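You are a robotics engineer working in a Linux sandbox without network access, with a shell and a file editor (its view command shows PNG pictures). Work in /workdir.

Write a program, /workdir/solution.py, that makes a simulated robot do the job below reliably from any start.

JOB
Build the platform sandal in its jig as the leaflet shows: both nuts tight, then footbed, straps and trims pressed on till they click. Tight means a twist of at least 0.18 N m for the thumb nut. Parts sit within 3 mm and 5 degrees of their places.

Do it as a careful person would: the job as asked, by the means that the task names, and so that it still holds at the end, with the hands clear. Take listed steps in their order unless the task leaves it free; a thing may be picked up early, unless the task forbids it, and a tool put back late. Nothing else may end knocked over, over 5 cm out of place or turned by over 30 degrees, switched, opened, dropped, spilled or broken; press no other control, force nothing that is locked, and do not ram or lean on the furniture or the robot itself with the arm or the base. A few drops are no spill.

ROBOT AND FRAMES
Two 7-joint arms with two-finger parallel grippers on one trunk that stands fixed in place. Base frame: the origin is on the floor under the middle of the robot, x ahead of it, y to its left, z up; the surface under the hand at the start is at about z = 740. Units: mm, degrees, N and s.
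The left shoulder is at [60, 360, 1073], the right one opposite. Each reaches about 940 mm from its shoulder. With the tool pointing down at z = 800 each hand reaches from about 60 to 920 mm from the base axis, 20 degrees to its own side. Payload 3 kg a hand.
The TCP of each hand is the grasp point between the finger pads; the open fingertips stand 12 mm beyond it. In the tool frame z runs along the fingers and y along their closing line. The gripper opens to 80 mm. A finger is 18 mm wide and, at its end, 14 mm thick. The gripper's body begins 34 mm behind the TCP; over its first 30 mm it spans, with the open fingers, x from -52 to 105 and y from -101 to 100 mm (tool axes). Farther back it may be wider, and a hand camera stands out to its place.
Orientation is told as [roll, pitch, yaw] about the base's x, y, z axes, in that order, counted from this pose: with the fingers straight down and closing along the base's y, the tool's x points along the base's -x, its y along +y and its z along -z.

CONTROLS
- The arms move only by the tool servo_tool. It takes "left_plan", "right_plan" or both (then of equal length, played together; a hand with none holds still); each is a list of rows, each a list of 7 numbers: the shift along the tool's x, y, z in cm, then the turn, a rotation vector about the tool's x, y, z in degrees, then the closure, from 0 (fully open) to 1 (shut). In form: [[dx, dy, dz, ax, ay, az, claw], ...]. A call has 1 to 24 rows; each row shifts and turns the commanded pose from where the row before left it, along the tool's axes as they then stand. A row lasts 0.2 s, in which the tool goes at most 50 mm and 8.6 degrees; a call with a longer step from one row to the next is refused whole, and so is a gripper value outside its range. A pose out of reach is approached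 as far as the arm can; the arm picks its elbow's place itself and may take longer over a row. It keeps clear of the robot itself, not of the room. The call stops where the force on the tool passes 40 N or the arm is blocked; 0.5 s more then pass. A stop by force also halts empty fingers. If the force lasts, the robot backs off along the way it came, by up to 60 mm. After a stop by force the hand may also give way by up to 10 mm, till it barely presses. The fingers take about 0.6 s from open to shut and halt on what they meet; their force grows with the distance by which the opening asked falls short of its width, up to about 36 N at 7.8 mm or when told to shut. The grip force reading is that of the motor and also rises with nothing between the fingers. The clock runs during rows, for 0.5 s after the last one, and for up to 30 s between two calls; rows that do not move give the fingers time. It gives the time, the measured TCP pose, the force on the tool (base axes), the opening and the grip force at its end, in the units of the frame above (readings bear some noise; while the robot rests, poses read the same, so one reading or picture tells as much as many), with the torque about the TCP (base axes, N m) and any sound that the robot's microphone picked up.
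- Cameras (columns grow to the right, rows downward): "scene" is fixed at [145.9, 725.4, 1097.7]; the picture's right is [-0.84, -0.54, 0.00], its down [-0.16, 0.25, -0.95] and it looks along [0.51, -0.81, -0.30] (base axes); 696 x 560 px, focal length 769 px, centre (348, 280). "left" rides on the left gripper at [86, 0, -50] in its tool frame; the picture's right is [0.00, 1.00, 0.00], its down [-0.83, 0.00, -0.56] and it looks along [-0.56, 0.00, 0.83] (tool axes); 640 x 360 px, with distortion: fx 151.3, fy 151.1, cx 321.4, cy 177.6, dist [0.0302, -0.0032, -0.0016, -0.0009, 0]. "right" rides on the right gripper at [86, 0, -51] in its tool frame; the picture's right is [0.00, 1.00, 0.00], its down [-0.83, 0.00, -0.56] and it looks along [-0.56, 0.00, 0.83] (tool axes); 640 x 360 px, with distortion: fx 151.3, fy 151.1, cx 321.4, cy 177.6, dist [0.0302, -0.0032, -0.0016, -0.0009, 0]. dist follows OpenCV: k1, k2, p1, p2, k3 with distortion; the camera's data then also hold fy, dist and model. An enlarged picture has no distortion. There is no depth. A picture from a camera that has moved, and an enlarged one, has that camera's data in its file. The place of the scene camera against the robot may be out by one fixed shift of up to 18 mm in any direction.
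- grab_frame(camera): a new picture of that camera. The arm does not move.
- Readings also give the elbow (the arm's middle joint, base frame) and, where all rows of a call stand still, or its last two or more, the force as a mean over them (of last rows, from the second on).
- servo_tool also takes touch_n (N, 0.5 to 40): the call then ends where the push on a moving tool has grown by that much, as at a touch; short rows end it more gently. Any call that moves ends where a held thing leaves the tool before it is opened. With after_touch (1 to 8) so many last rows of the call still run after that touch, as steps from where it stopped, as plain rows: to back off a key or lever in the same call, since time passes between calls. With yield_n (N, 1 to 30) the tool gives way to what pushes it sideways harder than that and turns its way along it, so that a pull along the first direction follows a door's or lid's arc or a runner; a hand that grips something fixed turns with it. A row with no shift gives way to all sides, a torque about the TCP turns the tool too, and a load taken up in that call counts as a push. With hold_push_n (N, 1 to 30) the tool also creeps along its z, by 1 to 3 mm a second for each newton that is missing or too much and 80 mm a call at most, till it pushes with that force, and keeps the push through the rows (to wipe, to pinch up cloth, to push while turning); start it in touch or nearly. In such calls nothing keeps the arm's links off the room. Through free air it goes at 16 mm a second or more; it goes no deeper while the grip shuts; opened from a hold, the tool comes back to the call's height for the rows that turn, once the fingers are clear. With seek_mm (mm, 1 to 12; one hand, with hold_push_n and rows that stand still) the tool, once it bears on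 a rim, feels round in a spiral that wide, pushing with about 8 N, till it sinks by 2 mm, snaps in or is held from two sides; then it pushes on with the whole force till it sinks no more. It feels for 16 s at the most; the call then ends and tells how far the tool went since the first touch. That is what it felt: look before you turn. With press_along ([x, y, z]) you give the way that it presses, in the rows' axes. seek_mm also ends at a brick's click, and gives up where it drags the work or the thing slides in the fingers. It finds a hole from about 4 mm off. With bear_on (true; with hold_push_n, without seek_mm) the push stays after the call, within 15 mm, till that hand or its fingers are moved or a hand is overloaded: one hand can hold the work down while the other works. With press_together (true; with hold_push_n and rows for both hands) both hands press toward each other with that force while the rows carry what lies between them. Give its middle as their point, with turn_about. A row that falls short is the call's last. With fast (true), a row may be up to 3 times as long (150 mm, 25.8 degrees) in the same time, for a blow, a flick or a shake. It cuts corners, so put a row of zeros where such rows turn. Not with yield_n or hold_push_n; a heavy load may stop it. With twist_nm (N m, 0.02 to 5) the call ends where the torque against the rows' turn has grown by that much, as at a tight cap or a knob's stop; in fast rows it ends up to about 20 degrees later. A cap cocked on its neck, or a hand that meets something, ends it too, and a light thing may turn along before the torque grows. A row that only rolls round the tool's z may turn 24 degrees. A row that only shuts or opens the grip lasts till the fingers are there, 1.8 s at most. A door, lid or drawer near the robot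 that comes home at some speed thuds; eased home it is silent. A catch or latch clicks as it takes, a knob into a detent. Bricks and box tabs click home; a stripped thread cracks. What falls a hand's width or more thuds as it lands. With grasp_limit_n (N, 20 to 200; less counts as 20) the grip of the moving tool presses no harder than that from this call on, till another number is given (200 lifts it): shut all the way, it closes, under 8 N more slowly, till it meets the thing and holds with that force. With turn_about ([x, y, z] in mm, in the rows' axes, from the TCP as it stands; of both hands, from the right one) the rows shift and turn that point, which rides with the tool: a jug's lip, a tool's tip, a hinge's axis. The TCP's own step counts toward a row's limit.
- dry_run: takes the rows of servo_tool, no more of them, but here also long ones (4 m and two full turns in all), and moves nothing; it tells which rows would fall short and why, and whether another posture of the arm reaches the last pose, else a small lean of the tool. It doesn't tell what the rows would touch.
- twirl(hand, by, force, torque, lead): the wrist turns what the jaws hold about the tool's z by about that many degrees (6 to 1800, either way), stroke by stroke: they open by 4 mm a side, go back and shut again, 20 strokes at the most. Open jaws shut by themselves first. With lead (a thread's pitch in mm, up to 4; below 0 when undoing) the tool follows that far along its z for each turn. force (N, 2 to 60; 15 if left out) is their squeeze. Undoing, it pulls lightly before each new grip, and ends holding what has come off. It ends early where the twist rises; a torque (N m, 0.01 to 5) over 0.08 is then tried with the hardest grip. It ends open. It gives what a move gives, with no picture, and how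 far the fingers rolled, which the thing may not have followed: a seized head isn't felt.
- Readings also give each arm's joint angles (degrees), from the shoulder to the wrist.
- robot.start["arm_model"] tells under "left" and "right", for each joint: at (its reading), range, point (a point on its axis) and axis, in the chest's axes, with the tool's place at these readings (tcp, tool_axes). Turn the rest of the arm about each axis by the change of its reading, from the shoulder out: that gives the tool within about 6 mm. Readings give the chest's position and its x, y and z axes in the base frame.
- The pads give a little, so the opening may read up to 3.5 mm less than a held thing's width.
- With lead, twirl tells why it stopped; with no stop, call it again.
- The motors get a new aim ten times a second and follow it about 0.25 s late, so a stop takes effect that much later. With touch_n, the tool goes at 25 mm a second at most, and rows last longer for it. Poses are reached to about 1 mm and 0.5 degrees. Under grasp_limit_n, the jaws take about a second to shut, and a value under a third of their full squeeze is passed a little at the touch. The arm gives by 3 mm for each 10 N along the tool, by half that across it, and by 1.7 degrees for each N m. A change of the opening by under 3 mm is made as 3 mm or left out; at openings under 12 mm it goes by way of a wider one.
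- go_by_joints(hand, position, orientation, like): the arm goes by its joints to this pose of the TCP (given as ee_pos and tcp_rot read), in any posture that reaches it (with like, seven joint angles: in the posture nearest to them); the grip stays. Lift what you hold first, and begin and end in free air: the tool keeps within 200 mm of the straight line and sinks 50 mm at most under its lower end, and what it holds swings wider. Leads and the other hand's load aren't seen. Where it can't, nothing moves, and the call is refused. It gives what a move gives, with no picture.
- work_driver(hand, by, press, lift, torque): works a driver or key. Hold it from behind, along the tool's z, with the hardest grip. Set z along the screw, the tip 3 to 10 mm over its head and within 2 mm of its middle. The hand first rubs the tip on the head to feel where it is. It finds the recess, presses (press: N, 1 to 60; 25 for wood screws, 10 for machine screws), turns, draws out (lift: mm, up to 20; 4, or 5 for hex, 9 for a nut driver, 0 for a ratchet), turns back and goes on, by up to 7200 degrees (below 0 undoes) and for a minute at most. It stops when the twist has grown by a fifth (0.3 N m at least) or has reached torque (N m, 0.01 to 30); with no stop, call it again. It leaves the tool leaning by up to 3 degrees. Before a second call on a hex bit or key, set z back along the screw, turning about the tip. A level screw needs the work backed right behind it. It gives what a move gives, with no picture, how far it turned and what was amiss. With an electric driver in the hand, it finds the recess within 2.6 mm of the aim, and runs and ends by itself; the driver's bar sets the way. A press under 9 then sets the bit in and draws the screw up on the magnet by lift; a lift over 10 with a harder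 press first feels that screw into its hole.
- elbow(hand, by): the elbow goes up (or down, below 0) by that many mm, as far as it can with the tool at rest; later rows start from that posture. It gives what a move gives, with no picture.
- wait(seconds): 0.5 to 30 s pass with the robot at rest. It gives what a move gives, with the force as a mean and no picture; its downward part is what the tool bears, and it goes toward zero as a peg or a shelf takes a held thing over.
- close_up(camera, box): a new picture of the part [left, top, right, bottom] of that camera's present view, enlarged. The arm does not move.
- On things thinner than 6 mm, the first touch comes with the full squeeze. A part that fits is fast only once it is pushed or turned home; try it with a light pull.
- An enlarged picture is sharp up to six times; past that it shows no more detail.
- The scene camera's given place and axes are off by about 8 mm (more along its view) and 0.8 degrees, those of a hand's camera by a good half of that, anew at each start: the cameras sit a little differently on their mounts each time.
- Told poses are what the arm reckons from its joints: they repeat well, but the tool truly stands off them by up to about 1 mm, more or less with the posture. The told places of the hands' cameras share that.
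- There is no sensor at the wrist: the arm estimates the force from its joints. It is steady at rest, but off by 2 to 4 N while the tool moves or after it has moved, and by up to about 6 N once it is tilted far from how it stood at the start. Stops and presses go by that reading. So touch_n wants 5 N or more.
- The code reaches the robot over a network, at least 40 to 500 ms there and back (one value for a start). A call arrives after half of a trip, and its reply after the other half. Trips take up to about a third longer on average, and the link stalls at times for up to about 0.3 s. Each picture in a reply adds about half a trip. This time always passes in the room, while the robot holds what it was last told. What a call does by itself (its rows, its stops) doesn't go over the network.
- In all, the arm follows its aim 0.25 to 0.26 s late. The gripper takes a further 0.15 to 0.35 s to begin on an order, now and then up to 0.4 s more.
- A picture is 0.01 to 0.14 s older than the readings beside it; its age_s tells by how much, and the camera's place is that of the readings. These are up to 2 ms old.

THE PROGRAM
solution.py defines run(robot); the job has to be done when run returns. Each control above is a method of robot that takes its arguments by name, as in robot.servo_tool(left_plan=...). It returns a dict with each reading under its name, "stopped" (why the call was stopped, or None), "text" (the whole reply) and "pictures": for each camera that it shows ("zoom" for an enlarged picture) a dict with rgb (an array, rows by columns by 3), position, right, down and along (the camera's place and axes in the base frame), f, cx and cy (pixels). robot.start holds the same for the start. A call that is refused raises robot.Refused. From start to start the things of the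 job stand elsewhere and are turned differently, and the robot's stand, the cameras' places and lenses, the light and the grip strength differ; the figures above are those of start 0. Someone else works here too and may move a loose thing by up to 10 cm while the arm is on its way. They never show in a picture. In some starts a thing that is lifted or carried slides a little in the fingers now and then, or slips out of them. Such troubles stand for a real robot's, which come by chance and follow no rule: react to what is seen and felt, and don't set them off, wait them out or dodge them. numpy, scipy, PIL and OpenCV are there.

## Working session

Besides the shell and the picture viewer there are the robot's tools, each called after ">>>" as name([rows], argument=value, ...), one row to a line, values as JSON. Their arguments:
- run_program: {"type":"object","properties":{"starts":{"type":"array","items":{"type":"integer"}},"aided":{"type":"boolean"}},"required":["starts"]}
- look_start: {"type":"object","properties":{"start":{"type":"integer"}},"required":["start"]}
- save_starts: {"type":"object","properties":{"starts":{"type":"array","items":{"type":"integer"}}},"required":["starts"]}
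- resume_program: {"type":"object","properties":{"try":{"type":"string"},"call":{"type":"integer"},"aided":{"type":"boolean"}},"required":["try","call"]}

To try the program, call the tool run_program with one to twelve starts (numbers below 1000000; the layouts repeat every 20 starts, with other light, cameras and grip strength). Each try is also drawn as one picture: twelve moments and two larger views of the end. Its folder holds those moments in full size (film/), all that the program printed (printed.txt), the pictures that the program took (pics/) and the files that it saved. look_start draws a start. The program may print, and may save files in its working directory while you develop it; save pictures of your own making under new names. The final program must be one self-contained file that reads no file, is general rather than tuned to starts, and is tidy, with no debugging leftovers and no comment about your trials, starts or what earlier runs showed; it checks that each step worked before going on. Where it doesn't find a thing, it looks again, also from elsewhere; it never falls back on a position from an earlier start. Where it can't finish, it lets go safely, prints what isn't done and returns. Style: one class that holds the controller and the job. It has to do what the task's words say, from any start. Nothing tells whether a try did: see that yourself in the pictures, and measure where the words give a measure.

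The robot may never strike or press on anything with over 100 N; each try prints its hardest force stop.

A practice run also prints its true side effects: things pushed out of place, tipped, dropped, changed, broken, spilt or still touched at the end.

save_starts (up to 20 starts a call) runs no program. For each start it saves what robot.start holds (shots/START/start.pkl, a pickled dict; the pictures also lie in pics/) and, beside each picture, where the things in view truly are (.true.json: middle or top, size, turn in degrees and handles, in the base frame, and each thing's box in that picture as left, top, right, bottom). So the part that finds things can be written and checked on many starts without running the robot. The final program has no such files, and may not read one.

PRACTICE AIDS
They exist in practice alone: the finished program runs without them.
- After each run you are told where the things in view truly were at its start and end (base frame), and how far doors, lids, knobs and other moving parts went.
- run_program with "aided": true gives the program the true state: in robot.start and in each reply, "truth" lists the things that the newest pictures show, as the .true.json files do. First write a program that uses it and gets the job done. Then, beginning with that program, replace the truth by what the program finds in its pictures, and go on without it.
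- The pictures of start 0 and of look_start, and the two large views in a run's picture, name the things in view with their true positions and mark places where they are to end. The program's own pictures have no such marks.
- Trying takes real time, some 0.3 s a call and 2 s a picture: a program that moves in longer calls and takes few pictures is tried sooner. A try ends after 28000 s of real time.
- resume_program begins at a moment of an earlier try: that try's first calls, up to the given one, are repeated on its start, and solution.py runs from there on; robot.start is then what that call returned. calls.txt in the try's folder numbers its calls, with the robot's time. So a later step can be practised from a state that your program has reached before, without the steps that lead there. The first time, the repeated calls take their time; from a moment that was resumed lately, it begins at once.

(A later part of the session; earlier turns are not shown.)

>>> run_program(starts=[174,189,190,191,192,193,194,195,196,197,198,199], aided=false)

```text
start 174: the program ran to its end; ended at 1215 s after 606 calls; force stops 0; side effects: none; picture: runs/040_start174/film.png
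truly, at the start (base frame, mm): platform layer middle [655.0, 210.0, 756.0], turned 0.0 degrees; platform layer middle [655.0, -260.0, 756.0], turned 0.0 degrees; platform layer middle [655.0, -370.0, 756.0], turned 0.0 degrees; platform layer middle [655.0, 100.0, 756.0], turned 0.0 degrees; platform layer middle [655.0, 320.0, 756.0], turned 0.0 degrees; thumb nut middle [667.0, 19.0, 755.0], turned -124.0 degrees; thumb nut middle [690.0, -170.0, 755.0], turned 90.0 degrees; sandal footbed middle [636.0, -484.0, 758.0], turned -175.0 degrees; toe strap middle [763.0, -22.0, 778.0], turned 0.0 degrees; instep strap middle [769.0, -117.0, 763.0], turned -40.0 degrees; daisy trim middle [663.0, -59.0, 758.0], turned -24.0 degrees; strap button middle [666.0, -128.0, 757.0], turned 7.0 degrees; sandal outsole middle [580.0, -80.0, 789.0], turned -90.0 degrees; sandal project board middle [655.0, -80.0, 748.0], turned -90.0 degrees; napkin middle [640.0, 511.0, 756.0], its own corners [[776.0, 510.0, 741.0], [677.0, 470.0, 742.0], [550.0, 572.0, 741.0], [656.0, 633.0, 741.0]], 31% lying open
truly, at the end (base frame, mm): platform layer middle [580.0, -80.0, 788.0], turned -90.0 degrees; platform layer middle [579.0, -80.0, 800.0], turned -90.0 degrees; platform layer middle [579.0, -80.0, 764.0], turned -91.0 degrees; platform layer middle [580.0, -81.0, 776.0], turned -90.0 degrees; platform layer middle [579.0, -80.0, 812.0], turned -90.0 degrees; thumb nut middle [580.0, -102.0, 823.0], turned 8.0 degrees; thumb nut middle [581.0, 2.0, 823.0], turned -1.0 degrees; sandal footbed middle [580.0, -80.0, 827.0], turned -91.0 degrees; toe strap middle [579.0, -140.0, 854.0], turned 90.0 degrees; instep strap middle [580.0, -50.0, 867.0], turned 90.0 degrees; daisy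 trim middle [579.0, -140.0, 886.0], turned 0.0 degrees; strap button middle [580.0, -50.0, 911.0], turned -157.0 degrees; napkin middle [640.0, 511.0, 756.0], its own corners [[776.0, 510.0, 741.0], [677.0, 470.0, 742.0], [550.0, 572.0, 741.0], [656.0, 633.0, 741.0]], 31% lying open; blue t-shirt middle [680.0, -695.0, 776.0], its own corners (two of the hem, then the upper outer ends) [[675.0, -616.0, 745.0], [683.0, -688.0, 745.0], [581.0, -744.0, 745.0], [756.0, -640.0, 745.0]], the middle of its top edge [657.0, -779.0, 749.0], 20% lying open; laundry tub middle [670.0, -692.0, 785.0], turned 0.0 degrees
Step 2: the yellow layer is not where it was.
The sandal is built.

start 189: the program ran to its end; ended at 1598 s after 836 calls; force stops 2, the hardest at 40 N; side effects: none; picture: runs/040_start189/film.png
truly, at the start (base frame, mm): platform layer middle [655.0, 160.0, 756.0], turned 0.0 degrees; platform layer middle [655.0, -310.0, 756.0], turned 0.0 degrees; platform layer middle [695.0, -423.0, 756.0], turned 178.0 degrees; platform layer middle [655.0, 50.0, 756.0], turned 0.0 degrees; platform layer middle [592.0, 307.0, 756.0], turned 167.0 degrees; thumb nut middle [653.0, -50.0, 755.0], turned 30.0 degrees; thumb nut middle [660.0, -228.0, 755.0], turned 59.0 degrees; sandal footbed middle [655.0, -530.0, 758.0], turned 0.0 degrees; toe strap middle [763.0, -72.0, 778.0], turned 0.0 degrees; instep strap middle [803.0, -168.0, 761.0], turned -22.0 degrees; daisy trim middle [673.0, -110.0, 758.0], turned -4.0 degrees; strap button middle [690.0, -158.0, 757.0], turned 90.0 degrees; sandal outsole middle [580.0, -130.0, 789.0], turned -90.0 degrees; sandal project board middle [655.0, -130.0, 748.0], turned -90.0 degrees
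truly, at the end (base frame, mm): platform layer middle [581.0, -129.0, 788.0], turned -90.0 degrees; platform layer middle [581.0, -129.0, 776.0], turned -90.0 degrees; platform layer middle [580.0, -129.0, 764.0], turned -90.0 degrees; platform layer middle [581.0, -130.0, 800.0], turned -90.0 degrees; platform layer middle [581.0, -130.0, 812.0], turned -90.0 degrees; thumb nut middle [580.0, -152.0, 823.0], turned 12.0 degrees; thumb nut middle [581.0, -48.0, 823.0], turned 62.0 degrees; sandal footbed middle [580.0, -130.0, 827.0], turned -90.0 degrees; toe strap middle [580.0, -190.0, 854.0], turned 90.0 degrees; instep strap middle [580.0, -100.0, 867.0], turned 90.0 degrees; daisy trim middle [580.0, -190.0, 886.0], turned -45.0 degrees; strap button middle [580.0, -100.0, 911.0], turned 1.0 degrees; napkin middle [641.0, 461.0, 756.0], its own corners [[777.0, 459.0, 741.0], [677.0, 419.0, 742.0], [551.0, 522.0, 741.0], [657.0, 583.0, 741.0]], 31% lying open; blue t-shirt middle [679.0, -745.0, 776.0], its own corners (two of the hem, then the upper outer ends) [[675.0, -666.0, 745.0], [683.0, -738.0, 745.0], [581.0, -794.0, 745.0], [756.0, -690.0, 745.0]], the middle of its top edge [656.0, -829.0, 749.0], 20% lying open; laundry tub middle [670.0, -742.0, 785.0], turned 0.0 degrees
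Step 1: the blue layer is not where it was.
Step 1: the blue layer has slid too far in the fingers.
Step 5: the blue layer is not where it was.
The sandal is built.

start 190: the program ran to its end; ended at 1073 s after 507 calls; force stops 0; side effects: none; picture: runs/040_start190/film.png
truly, at the start (base frame, mm): platform layer middle [655.0, 260.0, 756.0], turned 0.0 degrees; platform layer middle [655.0, -210.0, 756.0], turned 0.0 degrees; platform layer middle [655.0, -320.0, 756.0], turned 0.0 degrees; platform layer middle [655.0, 150.0, 756.0], turned 0.0 degrees; platform layer middle [655.0, 370.0, 756.0], turned 0.0 degrees; thumb nut middle [697.0, 66.0, 755.0], turned 99.0 degrees; thumb nut middle [676.0, -117.0, 755.0], turned 0.0 degrees; sandal footbed middle [655.0, -430.0, 758.0], turned 0.0 degrees; toe strap middle [763.0, 28.0, 778.0], turned 0.0 degrees; instep strap middle [782.0, -74.0, 763.0], turned -7.0 degrees; daisy trim middle [690.0, -2.0, 758.0], turned 90.0 degrees; strap button middle [690.0, -58.0, 757.0], turned 90.0 degrees; sandal outsole middle [580.0, -30.0, 789.0], turned -90.0 degrees; sandal project board middle [655.0, -30.0, 748.0], turned -90.0 degrees
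truly, at the end (base frame, mm): platform layer middle [581.0, -31.0, 788.0], turned -90.0 degrees; platform layer middle [581.0, -30.0, 776.0], turned -90.0 degrees; platform layer middle [581.0, -30.0, 764.0], turned -90.0 degrees; platform layer middle [581.0, -31.0, 800.0], turned -90.0 degrees; platform layer middle [581.0, -31.0, 812.0], turned -90.0 degrees; thumb nut middle [581.0, 52.0, 823.0], turned -25.0 degrees; thumb nut middle [581.0, -52.0, 823.0], turned -163.0 degrees; sandal footbed middle [581.0, -30.0, 827.0], turned -90.0 degrees; toe strap middle [580.0, -90.0, 854.0], turned -90.0 degrees; instep strap middle [581.0, 0.0, 867.0], turned 90.0 degrees; daisy trim middle [580.0, -90.0, 886.0], turned 90.0 degrees; strap button middle [581.0, 0.0, 911.0], turned 1.0 degrees; napkin middle [641.0, 561.0, 756.0], its own corners [[777.0, 559.0, 741.0], [677.0, 519.0, 742.0], [551.0, 622.0, 741.0], [657.0, 683.0, 741.0]], 31% lying open; blue t-shirt middle [679.0, -645.0, 776.0], its own corners (two of the hem, then the upper outer ends) [[675.0, -566.0, 745.0], [683.0, -638.0, 745.0], [581.0, -694.0, 745.0], [756.0, -590.0, 745.0]], the middle of its top edge [656.0, -729.0, 749.0], 20% lying open; laundry tub middle [670.0, -642.0, 785.0], turned 0.0 degrees
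The sandal is built.

start 191: the program ran to its end; ended at 1360 s after 604 calls; force stops 0; side effects: none; picture: runs/040_start191/film.png
truly, at the start (base frame, mm): platform layer middle [705.0, 110.0, 756.0], turned 0.0 degrees; platform layer middle [705.0, -360.0, 756.0], turned 0.0 degrees; platform layer middle [705.0, -470.0, 756.0], turned 0.0 degrees; platform layer middle [705.0, 0.0, 756.0], turned 0.0 degrees; platform layer middle [702.0, 245.0, 756.0], turned -172.0 degrees; thumb nut middle [735.0, -75.0, 755.0], turned -163.0 degrees; thumb nut middle [705.0, -276.0, 755.0], turned 19.0 degrees; sandal footbed middle [705.0, -580.0, 758.0], turned 0.0 degrees; toe strap middle [813.0, -122.0, 778.0], turned 0.0 degrees; instep strap middle [827.0, -203.0, 763.0], turned 112.0 degrees; daisy trim middle [740.0, -152.0, 758.0], turned 90.0 degrees; strap button middle [740.0, -208.0, 757.0], turned 90.0 degrees; sandal outsole middle [630.0, -180.0, 789.0], turned -90.0 degrees; sandal project board middle [705.0, -180.0, 748.0], turned -90.0 degrees; napkin middle [690.0, 411.0, 756.0], its own corners [[826.0, 410.0, 741.0], [727.0, 370.0, 742.0], [600.0, 472.0, 741.0], [706.0, 533.0, 741.0]], 31% lying open
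truly, at the end (base frame, mm): platform layer middle [631.0, -179.0, 788.0], turned -90.0 degrees; platform layer middle [631.0, -179.0, 776.0], turned -90.0 degrees; platform layer middle [631.0, -180.0, 764.0], turned -89.0 degrees; platform layer middle [631.0, -180.0, 800.0], turned -90.0 degrees; platform layer middle [631.0, -181.0, 812.0], turned -90.0 degrees; thumb nut middle [631.0, -202.0, 823.0], turned 16.0 degrees; thumb nut middle [630.0, -98.0, 823.0], turned 102.0 degrees; sandal footbed middle [630.0, -180.0, 827.0], turned -90.0 degrees; toe strap middle [631.0, -240.0, 854.0], turned -90.0 degrees; instep strap middle [630.0, -150.0, 867.0], turned 90.0 degrees; daisy trim middle [631.0, -240.0, 886.0], turned 0.0 degrees; strap button middle [630.0, -150.0, 911.0], turned 1.0 degrees; napkin middle [690.0, 411.0, 756.0], its own corners [[826.0, 410.0, 741.0], [727.0, 370.0, 742.0], [600.0, 472.0, 741.0], [706.0, 533.0, 741.0]], 31% lying open; blue t-shirt middle [730.0, -795.0, 776.0], its own corners (two of the hem, then the upper outer ends) [[725.0, -716.0, 745.0], [733.0, -788.0, 745.0], [631.0, -844.0, 745.0], [806.0, -740.0, 745.0]], the middle of its top edge [707.0, -879.0, 749.0], 20% lying open; laundry tub middle [720.0, -792.0, 785.0], turned 0.0 degrees
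Step 2: the yellow layer does not sit as it should.
The sandal is built.

start 192: the program ran to its end; ended at 1531 s after 710 calls; force stops 3, the hardest at 40 N; side effects: none; picture: runs/040_start192/film.png
truly, at the start (base frame, mm): platform layer middle [655.0, 210.0, 756.0], turned 0.0 degrees; platform layer middle [655.0, -260.0, 756.0], turned 0.0 degrees; platform layer middle [655.0, -370.0, 756.0], turned 0.0 degrees; platform layer middle [655.0, 100.0, 756.0], turned 0.0 degrees; platform layer middle [705.0, 333.0, 756.0], turned -3.0 degrees; thumb nut middle [652.0, 11.0, 755.0], turned 30.0 degrees; thumb nut middle [666.0, -162.0, 755.0], turned -94.0 degrees; sandal footbed middle [655.0, -480.0, 758.0], turned 0.0 degrees; toe strap middle [767.0, 26.0, 763.0], turned 110.0 degrees; instep strap middle [737.0, -125.0, 763.0], turned -110.0 degrees; daisy trim middle [690.0, -52.0, 758.0], turned 90.0 degrees; strap button middle [648.0, -105.0, 757.0], turned -76.0 degrees; sandal outsole middle [580.0, -80.0, 789.0], turned -90.0 degrees; sandal project board middle [655.0, -80.0, 748.0], turned -90.0 degrees; sandal leaflet middle [928.0, -69.0, 873.0], turned -89.0 degrees; napkin middle [640.0, 511.0, 756.0], its own corners [[776.0, 510.0, 741.0], [677.0, 470.0, 742.0], [550.0, 572.0, 741.0], [656.0, 633.0, 741.0]], 31% lying open
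truly, at the end (base frame, mm): platform layer middle [581.0, -80.0, 788.0], turned -90.0 degrees; platform layer middle [581.0, -80.0, 776.0], turned -90.0 degrees; platform layer middle [581.0, -80.0, 764.0], turned -90.0 degrees; platform layer middle [581.0, -81.0, 800.0], turned -90.0 degrees; platform layer middle [581.0, -81.0, 812.0], turned -90.0 degrees; thumb nut middle [581.0, 2.0, 823.0], turned 73.0 degrees; thumb nut middle [580.0, -102.0, 823.0], turned -113.0 degrees; sandal footbed middle [580.0, -80.0, 827.0], turned -90.0 degrees; toe strap middle [580.0, -140.0, 854.0], turned -90.0 degrees; instep strap middle [580.0, -50.0, 867.0], turned 90.0 degrees; daisy trim middle [580.0, -140.0, 886.0], turned 0.0 degrees; strap button middle [580.0, -50.0, 911.0], turned 74.0 degrees; napkin middle [640.0, 511.0, 756.0], its own corners [[776.0, 510.0, 741.0], [677.0, 470.0, 742.0], [550.0, 572.0, 741.0], [656.0, 633.0, 741.0]], 31% lying open; blue t-shirt middle [680.0, -695.0, 776.0], its own corners (two of the hem, then the upper outer ends) [[675.0, -616.0, 745.0], [683.0, -688.0, 745.0], [581.0, -744.0, 745.0], [756.0, -640.0, 745.0]], the middle of its top edge [657.0, -779.0, 749.0], 20% lying open; laundry tub middle [670.0, -692.0, 785.0], turned 0.0 degrees
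Step 3: the blue layer has slipped out of the fingers.
Step 4: the nut has slipped out of the fingers.
The sandal is built.

start 193: the program ran to its end; ended at 1504 s after 659 calls; force stops 0; side effects: none; picture: runs/040_start193/film.png
truly, at the start (base frame, mm): platform layer middle [655.0, 260.0, 756.0], turned 0.0 degrees; platform layer middle [655.0, -210.0, 756.0], turned 0.0 degrees; platform layer middle [655.0, -320.0, 756.0], turned 0.0 degrees; platform layer middle [655.0, 150.0, 756.0], turned 0.0 degrees; platform layer middle [675.0, 387.0, 756.0], turned -171.0 degrees; thumb nut middle [661.0, 69.0, 755.0], turned -66.0 degrees; thumb nut middle [676.0, -139.0, 755.0], turned 109.0 degrees; sandal footbed middle [615.0, -423.0, 758.0], turned 179.0 degrees; toe strap middle [791.0, 23.0, 763.0], turned 6.0 degrees; instep strap middle [755.0, -116.0, 763.0], turned 23.0 degrees; daisy trim middle [690.0, -2.0, 758.0], turned 90.0 degrees; strap button middle [660.0, -68.0, 757.0], turned -179.0 degrees; sandal outsole middle [580.0, -30.0, 789.0], turned -90.0 degrees; sandal project board middle [655.0, -30.0, 748.0], turned -90.0 degrees; sandal leaflet middle [929.0, -35.0, 873.0], turned -91.0 degrees; napkin middle [640.0, 561.0, 756.0], its own corners [[776.0, 560.0, 741.0], [677.0, 520.0, 742.0], [550.0, 622.0, 741.0], [656.0, 683.0, 741.0]], 31% lying open
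truly, at the end (base frame, mm): platform layer middle [580.0, -31.0, 788.0], turned -90.0 degrees; platform layer middle [580.0, -30.0, 776.0], turned -90.0 degrees; platform layer middle [580.0, -31.0, 764.0], turned -90.0 degrees; platform layer middle [580.0, -31.0, 800.0], turned -90.0 degrees; platform layer middle [580.0, -31.0, 812.0], turned -90.0 degrees; thumb nut middle [580.0, 51.0, 823.0], turned -165.0 degrees; thumb nut middle [580.0, -53.0, 823.0], turned -53.0 degrees; sandal footbed middle [580.0, -31.0, 827.0], turned -90.0 degrees; toe strap middle [580.0, -91.0, 854.0], turned -90.0 degrees; instep strap middle [579.0, -1.0, 867.0], turned 90.0 degrees; daisy trim middle [580.0, -91.0, 886.0], turned 90.0 degrees; strap button middle [579.0, -1.0, 911.0], turned -87.0 degrees; napkin middle [640.0, 561.0, 756.0], its own corners [[776.0, 560.0, 741.0], [677.0, 520.0, 742.0], [550.0, 622.0, 741.0], [656.0, 683.0, 741.0]], 31% lying open; blue t-shirt middle [680.0, -645.0, 776.0], its own corners (two of the hem, then the upper outer ends) [[675.0, -566.0, 745.0], [683.0, -638.0, 745.0], [581.0, -694.0, 745.0], [756.0, -590.0, 745.0]], the middle of its top edge [657.0, -729.0, 749.0], 20% lying open; laundry tub middle [670.0, -642.0, 785.0], turned 0.0 degrees
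Step 9: the hand met something on its way to the toe strap.
The sandal is built.

start 194: the program ran to its end; ended at 1153 s after 535 calls; force stops 0; side effects: none; picture: runs/040_start194/film.png
truly, at the start (base frame, mm): platform layer middle [655.0, 210.0, 756.0], turned 0.0 degrees; platform layer middle [655.0, -260.0, 756.0], turned 0.0 degrees; platform layer middle [655.0, -370.0, 756.0], turned 0.0 degrees; platform layer middle [655.0, 100.0, 756.0], turned 0.0 degrees; platform layer middle [655.0, 320.0, 756.0], turned 0.0 degrees; thumb nut middle [667.0, 19.0, 755.0], turned -124.0 degrees; thumb nut middle [690.0, -170.0, 755.0], turned 90.0 degrees; sandal footbed middle [636.0, -484.0, 758.0], turned -175.0 degrees; toe strap middle [763.0, -22.0, 778.0], turned 0.0 degrees; instep strap middle [769.0, -117.0, 763.0], turned -40.0 degrees; daisy trim middle [663.0, -59.0, 758.0], turned -24.0 degrees; strap button middle [666.0, -128.0, 757.0], turned 7.0 degrees; sandal outsole middle [580.0, -80.0, 789.0], turned -90.0 degrees; sandal project board middle [655.0, -80.0, 748.0], turned -90.0 degrees; napkin middle [640.0, 511.0, 756.0], its own corners [[776.0, 510.0, 741.0], [677.0, 470.0, 742.0], [550.0, 572.0, 741.0], [656.0, 633.0, 741.0]], 31% lying open
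truly, at the end (base frame, mm): platform layer middle [581.0, -79.0, 788.0], turned -90.0 degrees; platform layer middle [580.0, -79.0, 776.0], turned -90.0 degrees; platform layer middle [581.0, -80.0, 764.0], turned -90.0 degrees; platform layer middle [580.0, -79.0, 800.0], turned -90.0 degrees; platform layer middle [580.0, -79.0, 812.0], turned -90.0 degrees; thumb nut middle [580.0, -101.0, 823.0], turned 15.0 degrees; thumb nut middle [580.0, 3.0, 823.0], turned -17.0 degrees; sandal footbed middle [580.0, -79.0, 827.0], turned -90.0 degrees; toe strap middle [580.0, -139.0, 854.0], turned 90.0 degrees; instep strap middle [580.0, -49.0, 867.0], turned 90.0 degrees; daisy trim middle [580.0, -139.0, 886.0], turned -45.0 degrees; strap button middle [580.0, -49.0, 911.0], turned -161.0 degrees; napkin middle [640.0, 511.0, 756.0], its own corners [[776.0, 510.0, 741.0], [677.0, 470.0, 742.0], [550.0, 572.0, 741.0], [656.0, 633.0, 741.0]], 31% lying open; blue t-shirt middle [680.0, -695.0, 776.0], its own corners (two of the hem, then the upper outer ends) [[675.0, -616.0, 745.0], [683.0, -688.0, 745.0], [581.0, -744.0, 745.0], [756.0, -640.0, 745.0]], the middle of its top edge [657.0, -779.0, 749.0], 20% lying open; laundry tub middle [670.0, -692.0, 785.0], turned 0.0 degrees
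The sandal is built.

start 195: the program ran to its end; ended at 1441 s after 599 calls; force stops 0; side effects: none; picture: runs/040_start195/film.png
truly, at the start (base frame, mm): platform layer middle [705.0, 210.0, 756.0], turned 0.0 degrees; platform layer middle [705.0, -260.0, 756.0], turned 0.0 degrees; platform layer middle [705.0, -370.0, 756.0], turned 0.0 degrees; platform layer middle [705.0, 100.0, 756.0], turned 0.0 degrees; platform layer middle [705.0, 320.0, 756.0], turned 0.0 degrees; thumb nut middle [713.0, -6.0, 755.0], turned 137.0 degrees; thumb nut middle [746.0, -152.0, 755.0], turned 41.0 degrees; sandal footbed middle [705.0, -480.0, 758.0], turned 0.0 degrees; toe strap middle [828.0, 15.0, 763.0], turned -90.0 degrees; instep strap middle [817.0, -109.0, 763.0], turned 79.0 degrees; daisy trim middle [743.0, -70.0, 758.0], turned -109.0 degrees; strap button middle [868.0, -317.0, 747.0], turned -60.0 degrees; sandal outsole middle [630.0, -80.0, 789.0], turned -90.0 degrees; sandal project board middle [705.0, -80.0, 748.0], turned -90.0 degrees; napkin middle [691.0, 511.0, 756.0], its own corners [[827.0, 509.0, 741.0], [727.0, 469.0, 742.0], [601.0, 572.0, 741.0], [707.0, 633.0, 741.0]], 31% lying open
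truly, at the end (base frame, mm): platform layer middle [631.0, -80.0, 788.0], turned -90.0 degrees; platform layer middle [631.0, -80.0, 776.0], turned -90.0 degrees; platform layer middle [631.0, -80.0, 764.0], turned -90.0 degrees; platform layer middle [632.0, -81.0, 800.0], turned -90.0 degrees; platform layer middle [632.0, -81.0, 812.0], turned -90.0 degrees; thumb nut middle [631.0, 2.0, 823.0], turned -139.0 degrees; thumb nut middle [631.0, -102.0, 823.0], turned -159.0 degrees; sandal footbed middle [631.0, -80.0, 827.0], turned -91.0 degrees; toe strap middle [630.0, -140.0, 854.0], turned -90.0 degrees; instep strap middle [631.0, -50.0, 867.0], turned 89.0 degrees; daisy trim middle [630.0, -140.0, 886.0], turned 136.0 degrees; strap button middle [631.0, -50.0, 911.0], turned 57.0 degrees; napkin middle [691.0, 511.0, 756.0], its own corners [[827.0, 509.0, 741.0], [727.0, 469.0, 742.0], [601.0, 572.0, 741.0], [707.0, 633.0, 741.0]], 31% lying open; blue t-shirt middle [729.0, -695.0, 776.0], its own corners (two of the hem, then the upper outer ends) [[725.0, -616.0, 745.0], [733.0, -688.0, 745.0], [631.0, -744.0, 745.0], [806.0, -640.0, 745.0]], the middle of its top edge [706.0, -779.0, 749.0], 20% lying open; laundry tub middle [720.0, -692.0, 785.0], turned 0.0 degrees
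The sandal is built.

start 196: the program ran to its end; ended at 1241 s after 593 calls; force stops 1, the hardest at 40 N; side effects: none; picture: runs/040_start196/film.png
truly, at the start (base frame, mm): platform layer middle [655.0, 260.0, 756.0], turned 0.0 degrees; platform layer middle [655.0, -210.0, 756.0], turned 0.0 degrees; platform layer middle [655.0, -320.0, 756.0], turned 0.0 degrees; platform layer middle [655.0, 150.0, 756.0], turned 0.0 degrees; platform layer middle [655.0, 370.0, 756.0], turned 0.0 degrees; thumb nut middle [690.0, 60.0, 755.0], turned 90.0 degrees; thumb nut middle [699.0, -129.0, 755.0], turned 161.0 degrees; sandal footbed middle [655.0, -430.0, 758.0], turned 0.0 degrees; toe strap middle [777.0, 48.0, 763.0], turned -161.0 degrees; instep strap middle [763.0, -88.0, 791.0], turned 0.0 degrees; daisy trim middle [679.0, 8.0, 758.0], turned 178.0 degrees; strap button middle [694.0, -84.0, 757.0], turned -84.0 degrees; sandal outsole middle [580.0, -30.0, 789.0], turned -90.0 degrees; sandal project board middle [655.0, -30.0, 748.0], turned -90.0 degrees; sandal leaflet middle [925.0, -30.0, 873.0], turned -90.0 degrees; napkin middle [640.0, 561.0, 756.0], its own corners [[776.0, 560.0, 741.0], [677.0, 520.0, 742.0], [550.0, 622.0, 741.0], [656.0, 683.0, 741.0]], 31% lying open
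truly, at the end (base frame, mm): platform layer middle [581.0, -30.0, 764.0], turned -90.0 degrees; platform layer middle [581.0, -30.0, 776.0], turned -90.0 degrees; platform layer middle [581.0, -29.0, 788.0], turned -90.0 degrees; platform layer middle [581.0, -29.0, 800.0], turned -90.0 degrees; platform layer middle [581.0, -30.0, 812.0], turned -90.0 degrees; thumb nut middle [580.0, -52.0, 823.0], turned -173.0 degrees; thumb nut middle [581.0, 52.0, 823.0], turned 92.0 degrees; sandal footbed middle [580.0, -30.0, 827.0], turned -90.0 degrees; toe strap middle [580.0, -90.0, 854.0], turned -90.0 degrees; instep strap middle [581.0, 0.0, 867.0], turned 90.0 degrees; daisy trim middle [580.0, -90.0, 886.0], turned -180.0 degrees; strap button middle [581.0, 0.0, 911.0], turned -159.0 degrees; napkin middle [640.0, 561.0, 756.0], its own corners [[776.0, 560.0, 741.0], [677.0, 520.0, 742.0], [550.0, 622.0, 741.0], [656.0, 683.0, 741.0]], 31% lying open; blue t-shirt middle [680.0, -645.0, 776.0], its own corners (two of the hem, then the upper outer ends) [[675.0, -566.0, 745.0], [683.0, -638.0, 745.0], [581.0, -694.0, 745.0], [756.0, -590.0, 745.0]], the middle of its top edge [657.0, -729.0, 749.0], 20% lying open; laundry tub middle [670.0, -642.0, 785.0], turned 0.0 degrees
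Step 1: the blue layer is not where it was.
Step 1: it found no way there; nothing moved.
The sandal is built.

start 197: the program ran to its end; ended at 1875 s after 798 calls; force stops 0; side effects: none; picture: runs/040_start197/film.png
truly, at the start (base frame, mm): platform layer middle [755.0, 210.0, 756.0], turned 0.0 degrees; platform layer middle [755.0, -260.0, 756.0], turned 0.0 degrees; platform layer middle [755.0, -370.0, 756.0], turned 0.0 degrees; platform layer middle [755.0, 100.0, 756.0], turned 0.0 degrees; platform layer middle [696.0, 341.0, 756.0], turned 177.0 degrees; thumb nut middle [754.0, 27.0, 755.0], turned 51.0 degrees; thumb nut middle [771.0, -187.0, 755.0], turned -175.0 degrees; sandal footbed middle [755.0, -480.0, 758.0], turned 0.0 degrees; toe strap middle [847.0, -39.0, 763.0], turned 134.0 degrees; instep strap middle [834.0, -135.0, 763.0], turned 150.0 degrees; daisy trim middle [774.0, -42.0, 758.0], turned -100.0 degrees; strap button middle [777.0, -137.0, 757.0], turned -179.0 degrees; sandal outsole middle [680.0, -80.0, 789.0], turned -90.0 degrees; sandal project board middle [755.0, -80.0, 748.0], turned -90.0 degrees; napkin middle [741.0, 511.0, 756.0], its own corners [[877.0, 509.0, 741.0], [777.0, 469.0, 742.0], [651.0, 572.0, 741.0], [757.0, 633.0, 741.0]], 31% lying open
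truly, at the end (base frame, mm): platform layer middle [680.0, -81.0, 788.0], turned -90.0 degrees; platform layer middle [681.0, -81.0, 776.0], turned -90.0 degrees; platform layer middle [681.0, -81.0, 764.0], turned -90.0 degrees; platform layer middle [681.0, -81.0, 800.0], turned -90.0 degrees; platform layer middle [681.0, -81.0, 812.0], turned -90.0 degrees; thumb nut middle [680.0, 2.0, 823.0], turned 113.0 degrees; thumb nut middle [680.0, -102.0, 823.0], turned 45.0 degrees; sandal footbed middle [680.0, -80.0, 827.0], turned -90.0 degrees; toe strap middle [680.0, -140.0, 854.0], turned -90.0 degrees; instep strap middle [680.0, -50.0, 867.0], turned 90.0 degrees; daisy trim middle [680.0, -140.0, 886.0], turned 135.0 degrees; strap button middle [680.0, -50.0, 911.0], turned -176.0 degrees; napkin middle [741.0, 511.0, 756.0], its own corners [[877.0, 509.0, 741.0], [777.0, 469.0, 742.0], [651.0, 572.0, 741.0], [757.0, 633.0, 741.0]], 31% lying open; blue t-shirt middle [779.0, -695.0, 776.0], its own corners (two of the hem, then the upper outer ends) [[775.0, -616.0, 745.0], [783.0, -688.0, 745.0], [681.0, -744.0, 745.0], [856.0, -640.0, 745.0]], the middle of its top edge [756.0, -779.0, 749.0], 20% lying open; laundry tub middle [770.0, -692.0, 785.0], turned 0.0 degrees
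Step 5: the blue layer has slipped out of the fingers.
Step 7: the nut has slipped out of the fingers.
Step 9: the toe strap has slipped out of the fingers.
The sandal is built.

start 198: the program ran to its end; ended at 1348 s after 662 calls; force stops 0; side effects: none; picture: runs/040_start198/film.png
truly, at the start (base frame, mm): platform layer middle [705.0, 110.0, 756.0], turned 0.0 degrees; platform layer middle [705.0, -360.0, 756.0], turned 0.0 degrees; platform layer middle [705.0, -470.0, 756.0], turned 0.0 degrees; platform layer middle [705.0, 0.0, 756.0], turned 0.0 degrees; platform layer middle [705.0, 220.0, 756.0], turned 0.0 degrees; thumb nut middle [740.0, -90.0, 755.0], turned 90.0 degrees; thumb nut middle [740.0, -270.0, 755.0], turned 90.0 degrees; sandal footbed middle [705.0, -580.0, 758.0], turned 0.0 degrees; toe strap middle [801.0, -113.0, 763.0], turned 51.0 degrees; instep strap middle [801.0, -182.0, 763.0], turned -4.0 degrees; daisy trim middle [721.0, -141.0, 758.0], turned 67.0 degrees; strap button middle [740.0, -208.0, 757.0], turned 90.0 degrees; sandal outsole middle [630.0, -180.0, 789.0], turned -90.0 degrees; sandal project board middle [705.0, -180.0, 748.0], turned -90.0 degrees
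truly, at the end (base frame, mm): platform layer middle [630.0, -180.0, 788.0], turned -90.0 degrees; platform layer middle [631.0, -179.0, 776.0], turned -90.0 degrees; platform layer middle [631.0, -179.0, 764.0], turned -90.0 degrees; platform layer middle [631.0, -180.0, 800.0], turned -90.0 degrees; platform layer middle [630.0, -179.0, 812.0], turned -90.0 degrees; thumb nut middle [631.0, -98.0, 823.0], turned -24.0 degrees; thumb nut middle [630.0, -202.0, 823.0], turned -42.0 degrees; sandal footbed middle [630.0, -180.0, 827.0], turned -90.0 degrees; toe strap middle [630.0, -240.0, 854.0], turned -91.0 degrees; instep strap middle [631.0, -150.0, 867.0], turned 89.0 degrees; daisy trim middle [630.0, -240.0, 886.0], turned -45.0 degrees; strap button middle [631.0, -150.0, 911.0], turned 1.0 degrees; napkin middle [691.0, 411.0, 756.0], its own corners [[827.0, 409.0, 741.0], [727.0, 369.0, 742.0], [601.0, 472.0, 741.0], [707.0, 533.0, 741.0]], 31% lying open; blue t-shirt middle [729.0, -795.0, 776.0], its own corners (two of the hem, then the upper outer ends) [[725.0, -716.0, 745.0], [733.0, -788.0, 745.0], [631.0, -844.0, 745.0], [806.0, -740.0, 745.0]], the middle of its top edge [706.0, -879.0, 749.0], 20% lying open; laundry tub middle [720.0, -792.0, 785.0], turned 0.0 degrees
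Step 2: the right arm did not get through (stopped in row 3 (right hand): the held thing left the tool; the commanded pose is now the measured one).
Step 4: the yellow layer has slipped out of the fingers.
The sandal is built.

start 199: the program ran to its end; ended at 1499 s after 655 calls; force stops 0; side effects: none; picture: runs/040_start199/film.png
truly, at the start (base frame, mm): platform layer middle [655.0, 160.0, 756.0], turned 0.0 degrees; platform layer middle [655.0, -310.0, 756.0], turned 0.0 degrees; platform layer middle [655.0, -420.0, 756.0], turned 0.0 degrees; platform layer middle [655.0, 50.0, 756.0], turned 0.0 degrees; platform layer middle [655.0, 270.0, 756.0], turned 0.0 degrees; thumb nut middle [690.0, -40.0, 755.0], turned 90.0 degrees; thumb nut middle [690.0, -220.0, 755.0], turned 90.0 degrees; sandal footbed middle [622.0, -557.0, 758.0], turned 1.0 degrees; toe strap middle [770.0, -28.0, 763.0], turned 96.0 degrees; instep strap middle [755.0, -90.0, 763.0], turned -59.0 degrees; daisy trim middle [690.0, -102.0, 758.0], turned 90.0 degrees; strap button middle [651.0, -172.0, 757.0], turned 12.0 degrees; sandal outsole middle [580.0, -130.0, 789.0], turned -90.0 degrees; sandal project board middle [655.0, -130.0, 748.0], turned -90.0 degrees; napkin middle [641.0, 461.0, 756.0], its own corners [[777.0, 459.0, 741.0], [677.0, 419.0, 742.0], [551.0, 522.0, 741.0], [657.0, 583.0, 741.0]], 31% lying open
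truly, at the end (base frame, mm): platform layer middle [581.0, -131.0, 788.0], turned -91.0 degrees; platform layer middle [581.0, -131.0, 776.0], turned -90.0 degrees; platform layer middle [581.0, -131.0, 764.0], turned -90.0 degrees; platform layer middle [580.0, -131.0, 800.0], turned -91.0 degrees; platform layer middle [581.0, -131.0, 812.0], turned -91.0 degrees; thumb nut middle [581.0, -49.0, 823.0], turned 6.0 degrees; thumb nut middle [580.0, -153.0, 823.0], turned -54.0 degrees; sandal footbed middle [580.0, -131.0, 827.0], turned -91.0 degrees; toe strap middle [579.0, -191.0, 854.0], turned -91.0 degrees; instep strap middle [581.0, -101.0, 867.0], turned 89.0 degrees; daisy trim middle [579.0, -191.0, 886.0], turned -1.0 degrees; strap button middle [581.0, -101.0, 911.0], turned 149.0 degrees; napkin middle [641.0, 461.0, 756.0], its own corners [[777.0, 459.0, 741.0], [677.0, 419.0, 742.0], [551.0, 522.0, 741.0], [657.0, 583.0, 741.0]], 31% lying open; blue t-shirt middle [679.0, -745.0, 776.0], its own corners (two of the hem, then the upper outer ends) [[675.0, -666.0, 745.0], [683.0, -738.0, 745.0], [581.0, -794.0, 745.0], [756.0, -690.0, 745.0]], the middle of its top edge [656.0, -829.0, 749.0], 20% lying open; laundry tub middle [670.0, -742.0, 785.0], turned 0.0 degrees
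Step 9: the toe strap is not in the fingers as it should be.
The sandal is built.
```

View /workdir/runs/040_start192/film.png

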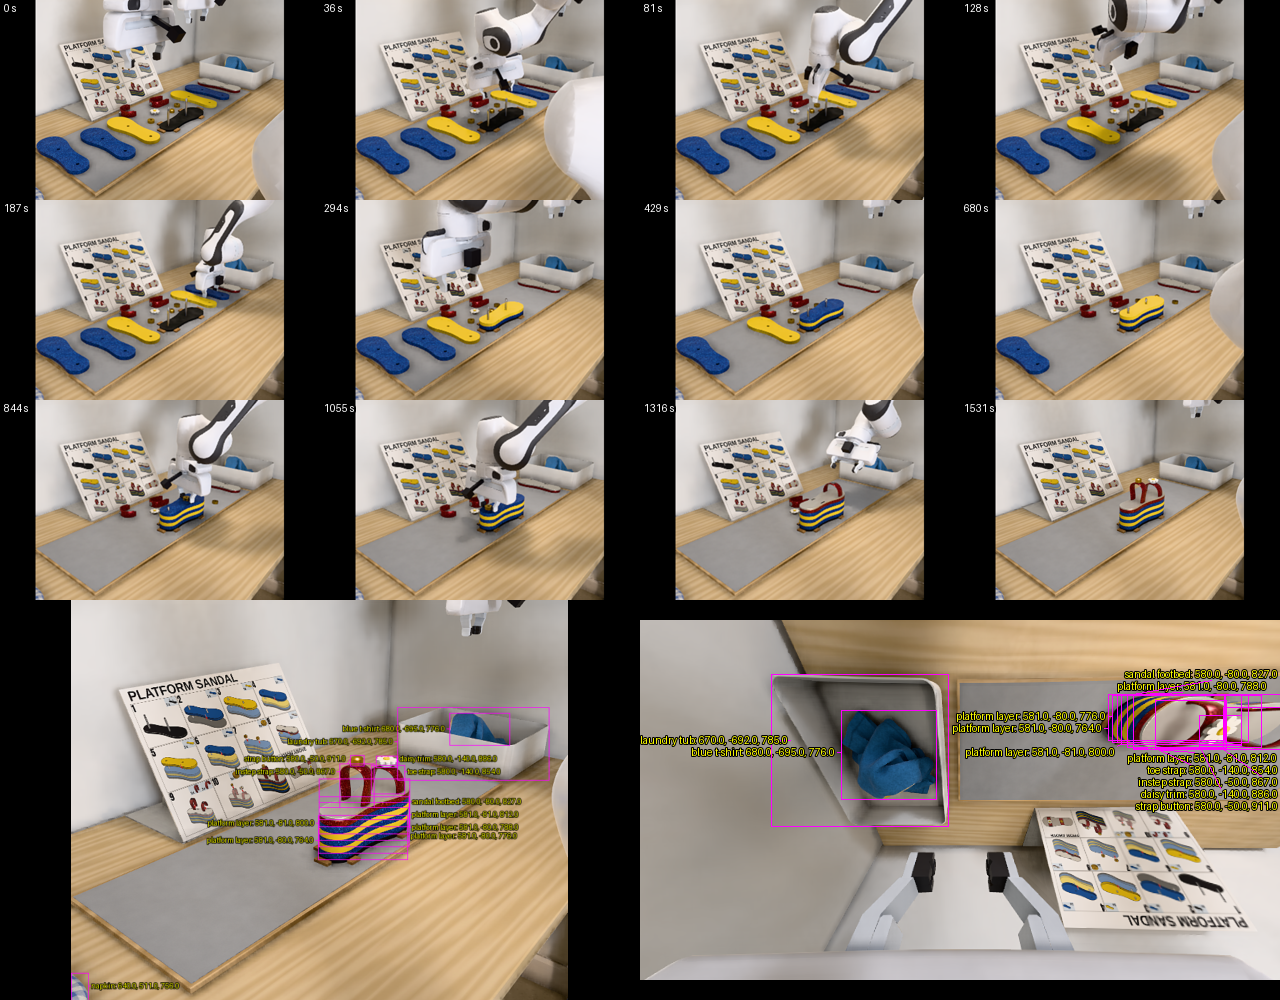

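```bash
cd /workdir; cmp solution.py runs/040_start199/solution.py && echo "solution.py is the tested file"; grep -n "^import\|^from\|^class\|^def run" solution.py; grep -n -i "truth\|open(\|pickle\|imwrite\|self.note\|debug\|trial" solution.py; awk 'length>120' solution.py | wc -l
```

```text
solution.py is the tested file
6:import itertools
7:from collections import Counter, namedtuple
8:from types import SimpleNamespace
10:import cv2
11:import numpy as np
12:from scipy import ndimage
13:from scipy.interpolate import CubicSpline
14:from scipy.spatial.transform import Rotation
405:class Trouble(Exception):
409:class Slip(Trouble):
413:class SandalBuilder:
1671:def run(robot):
0
```

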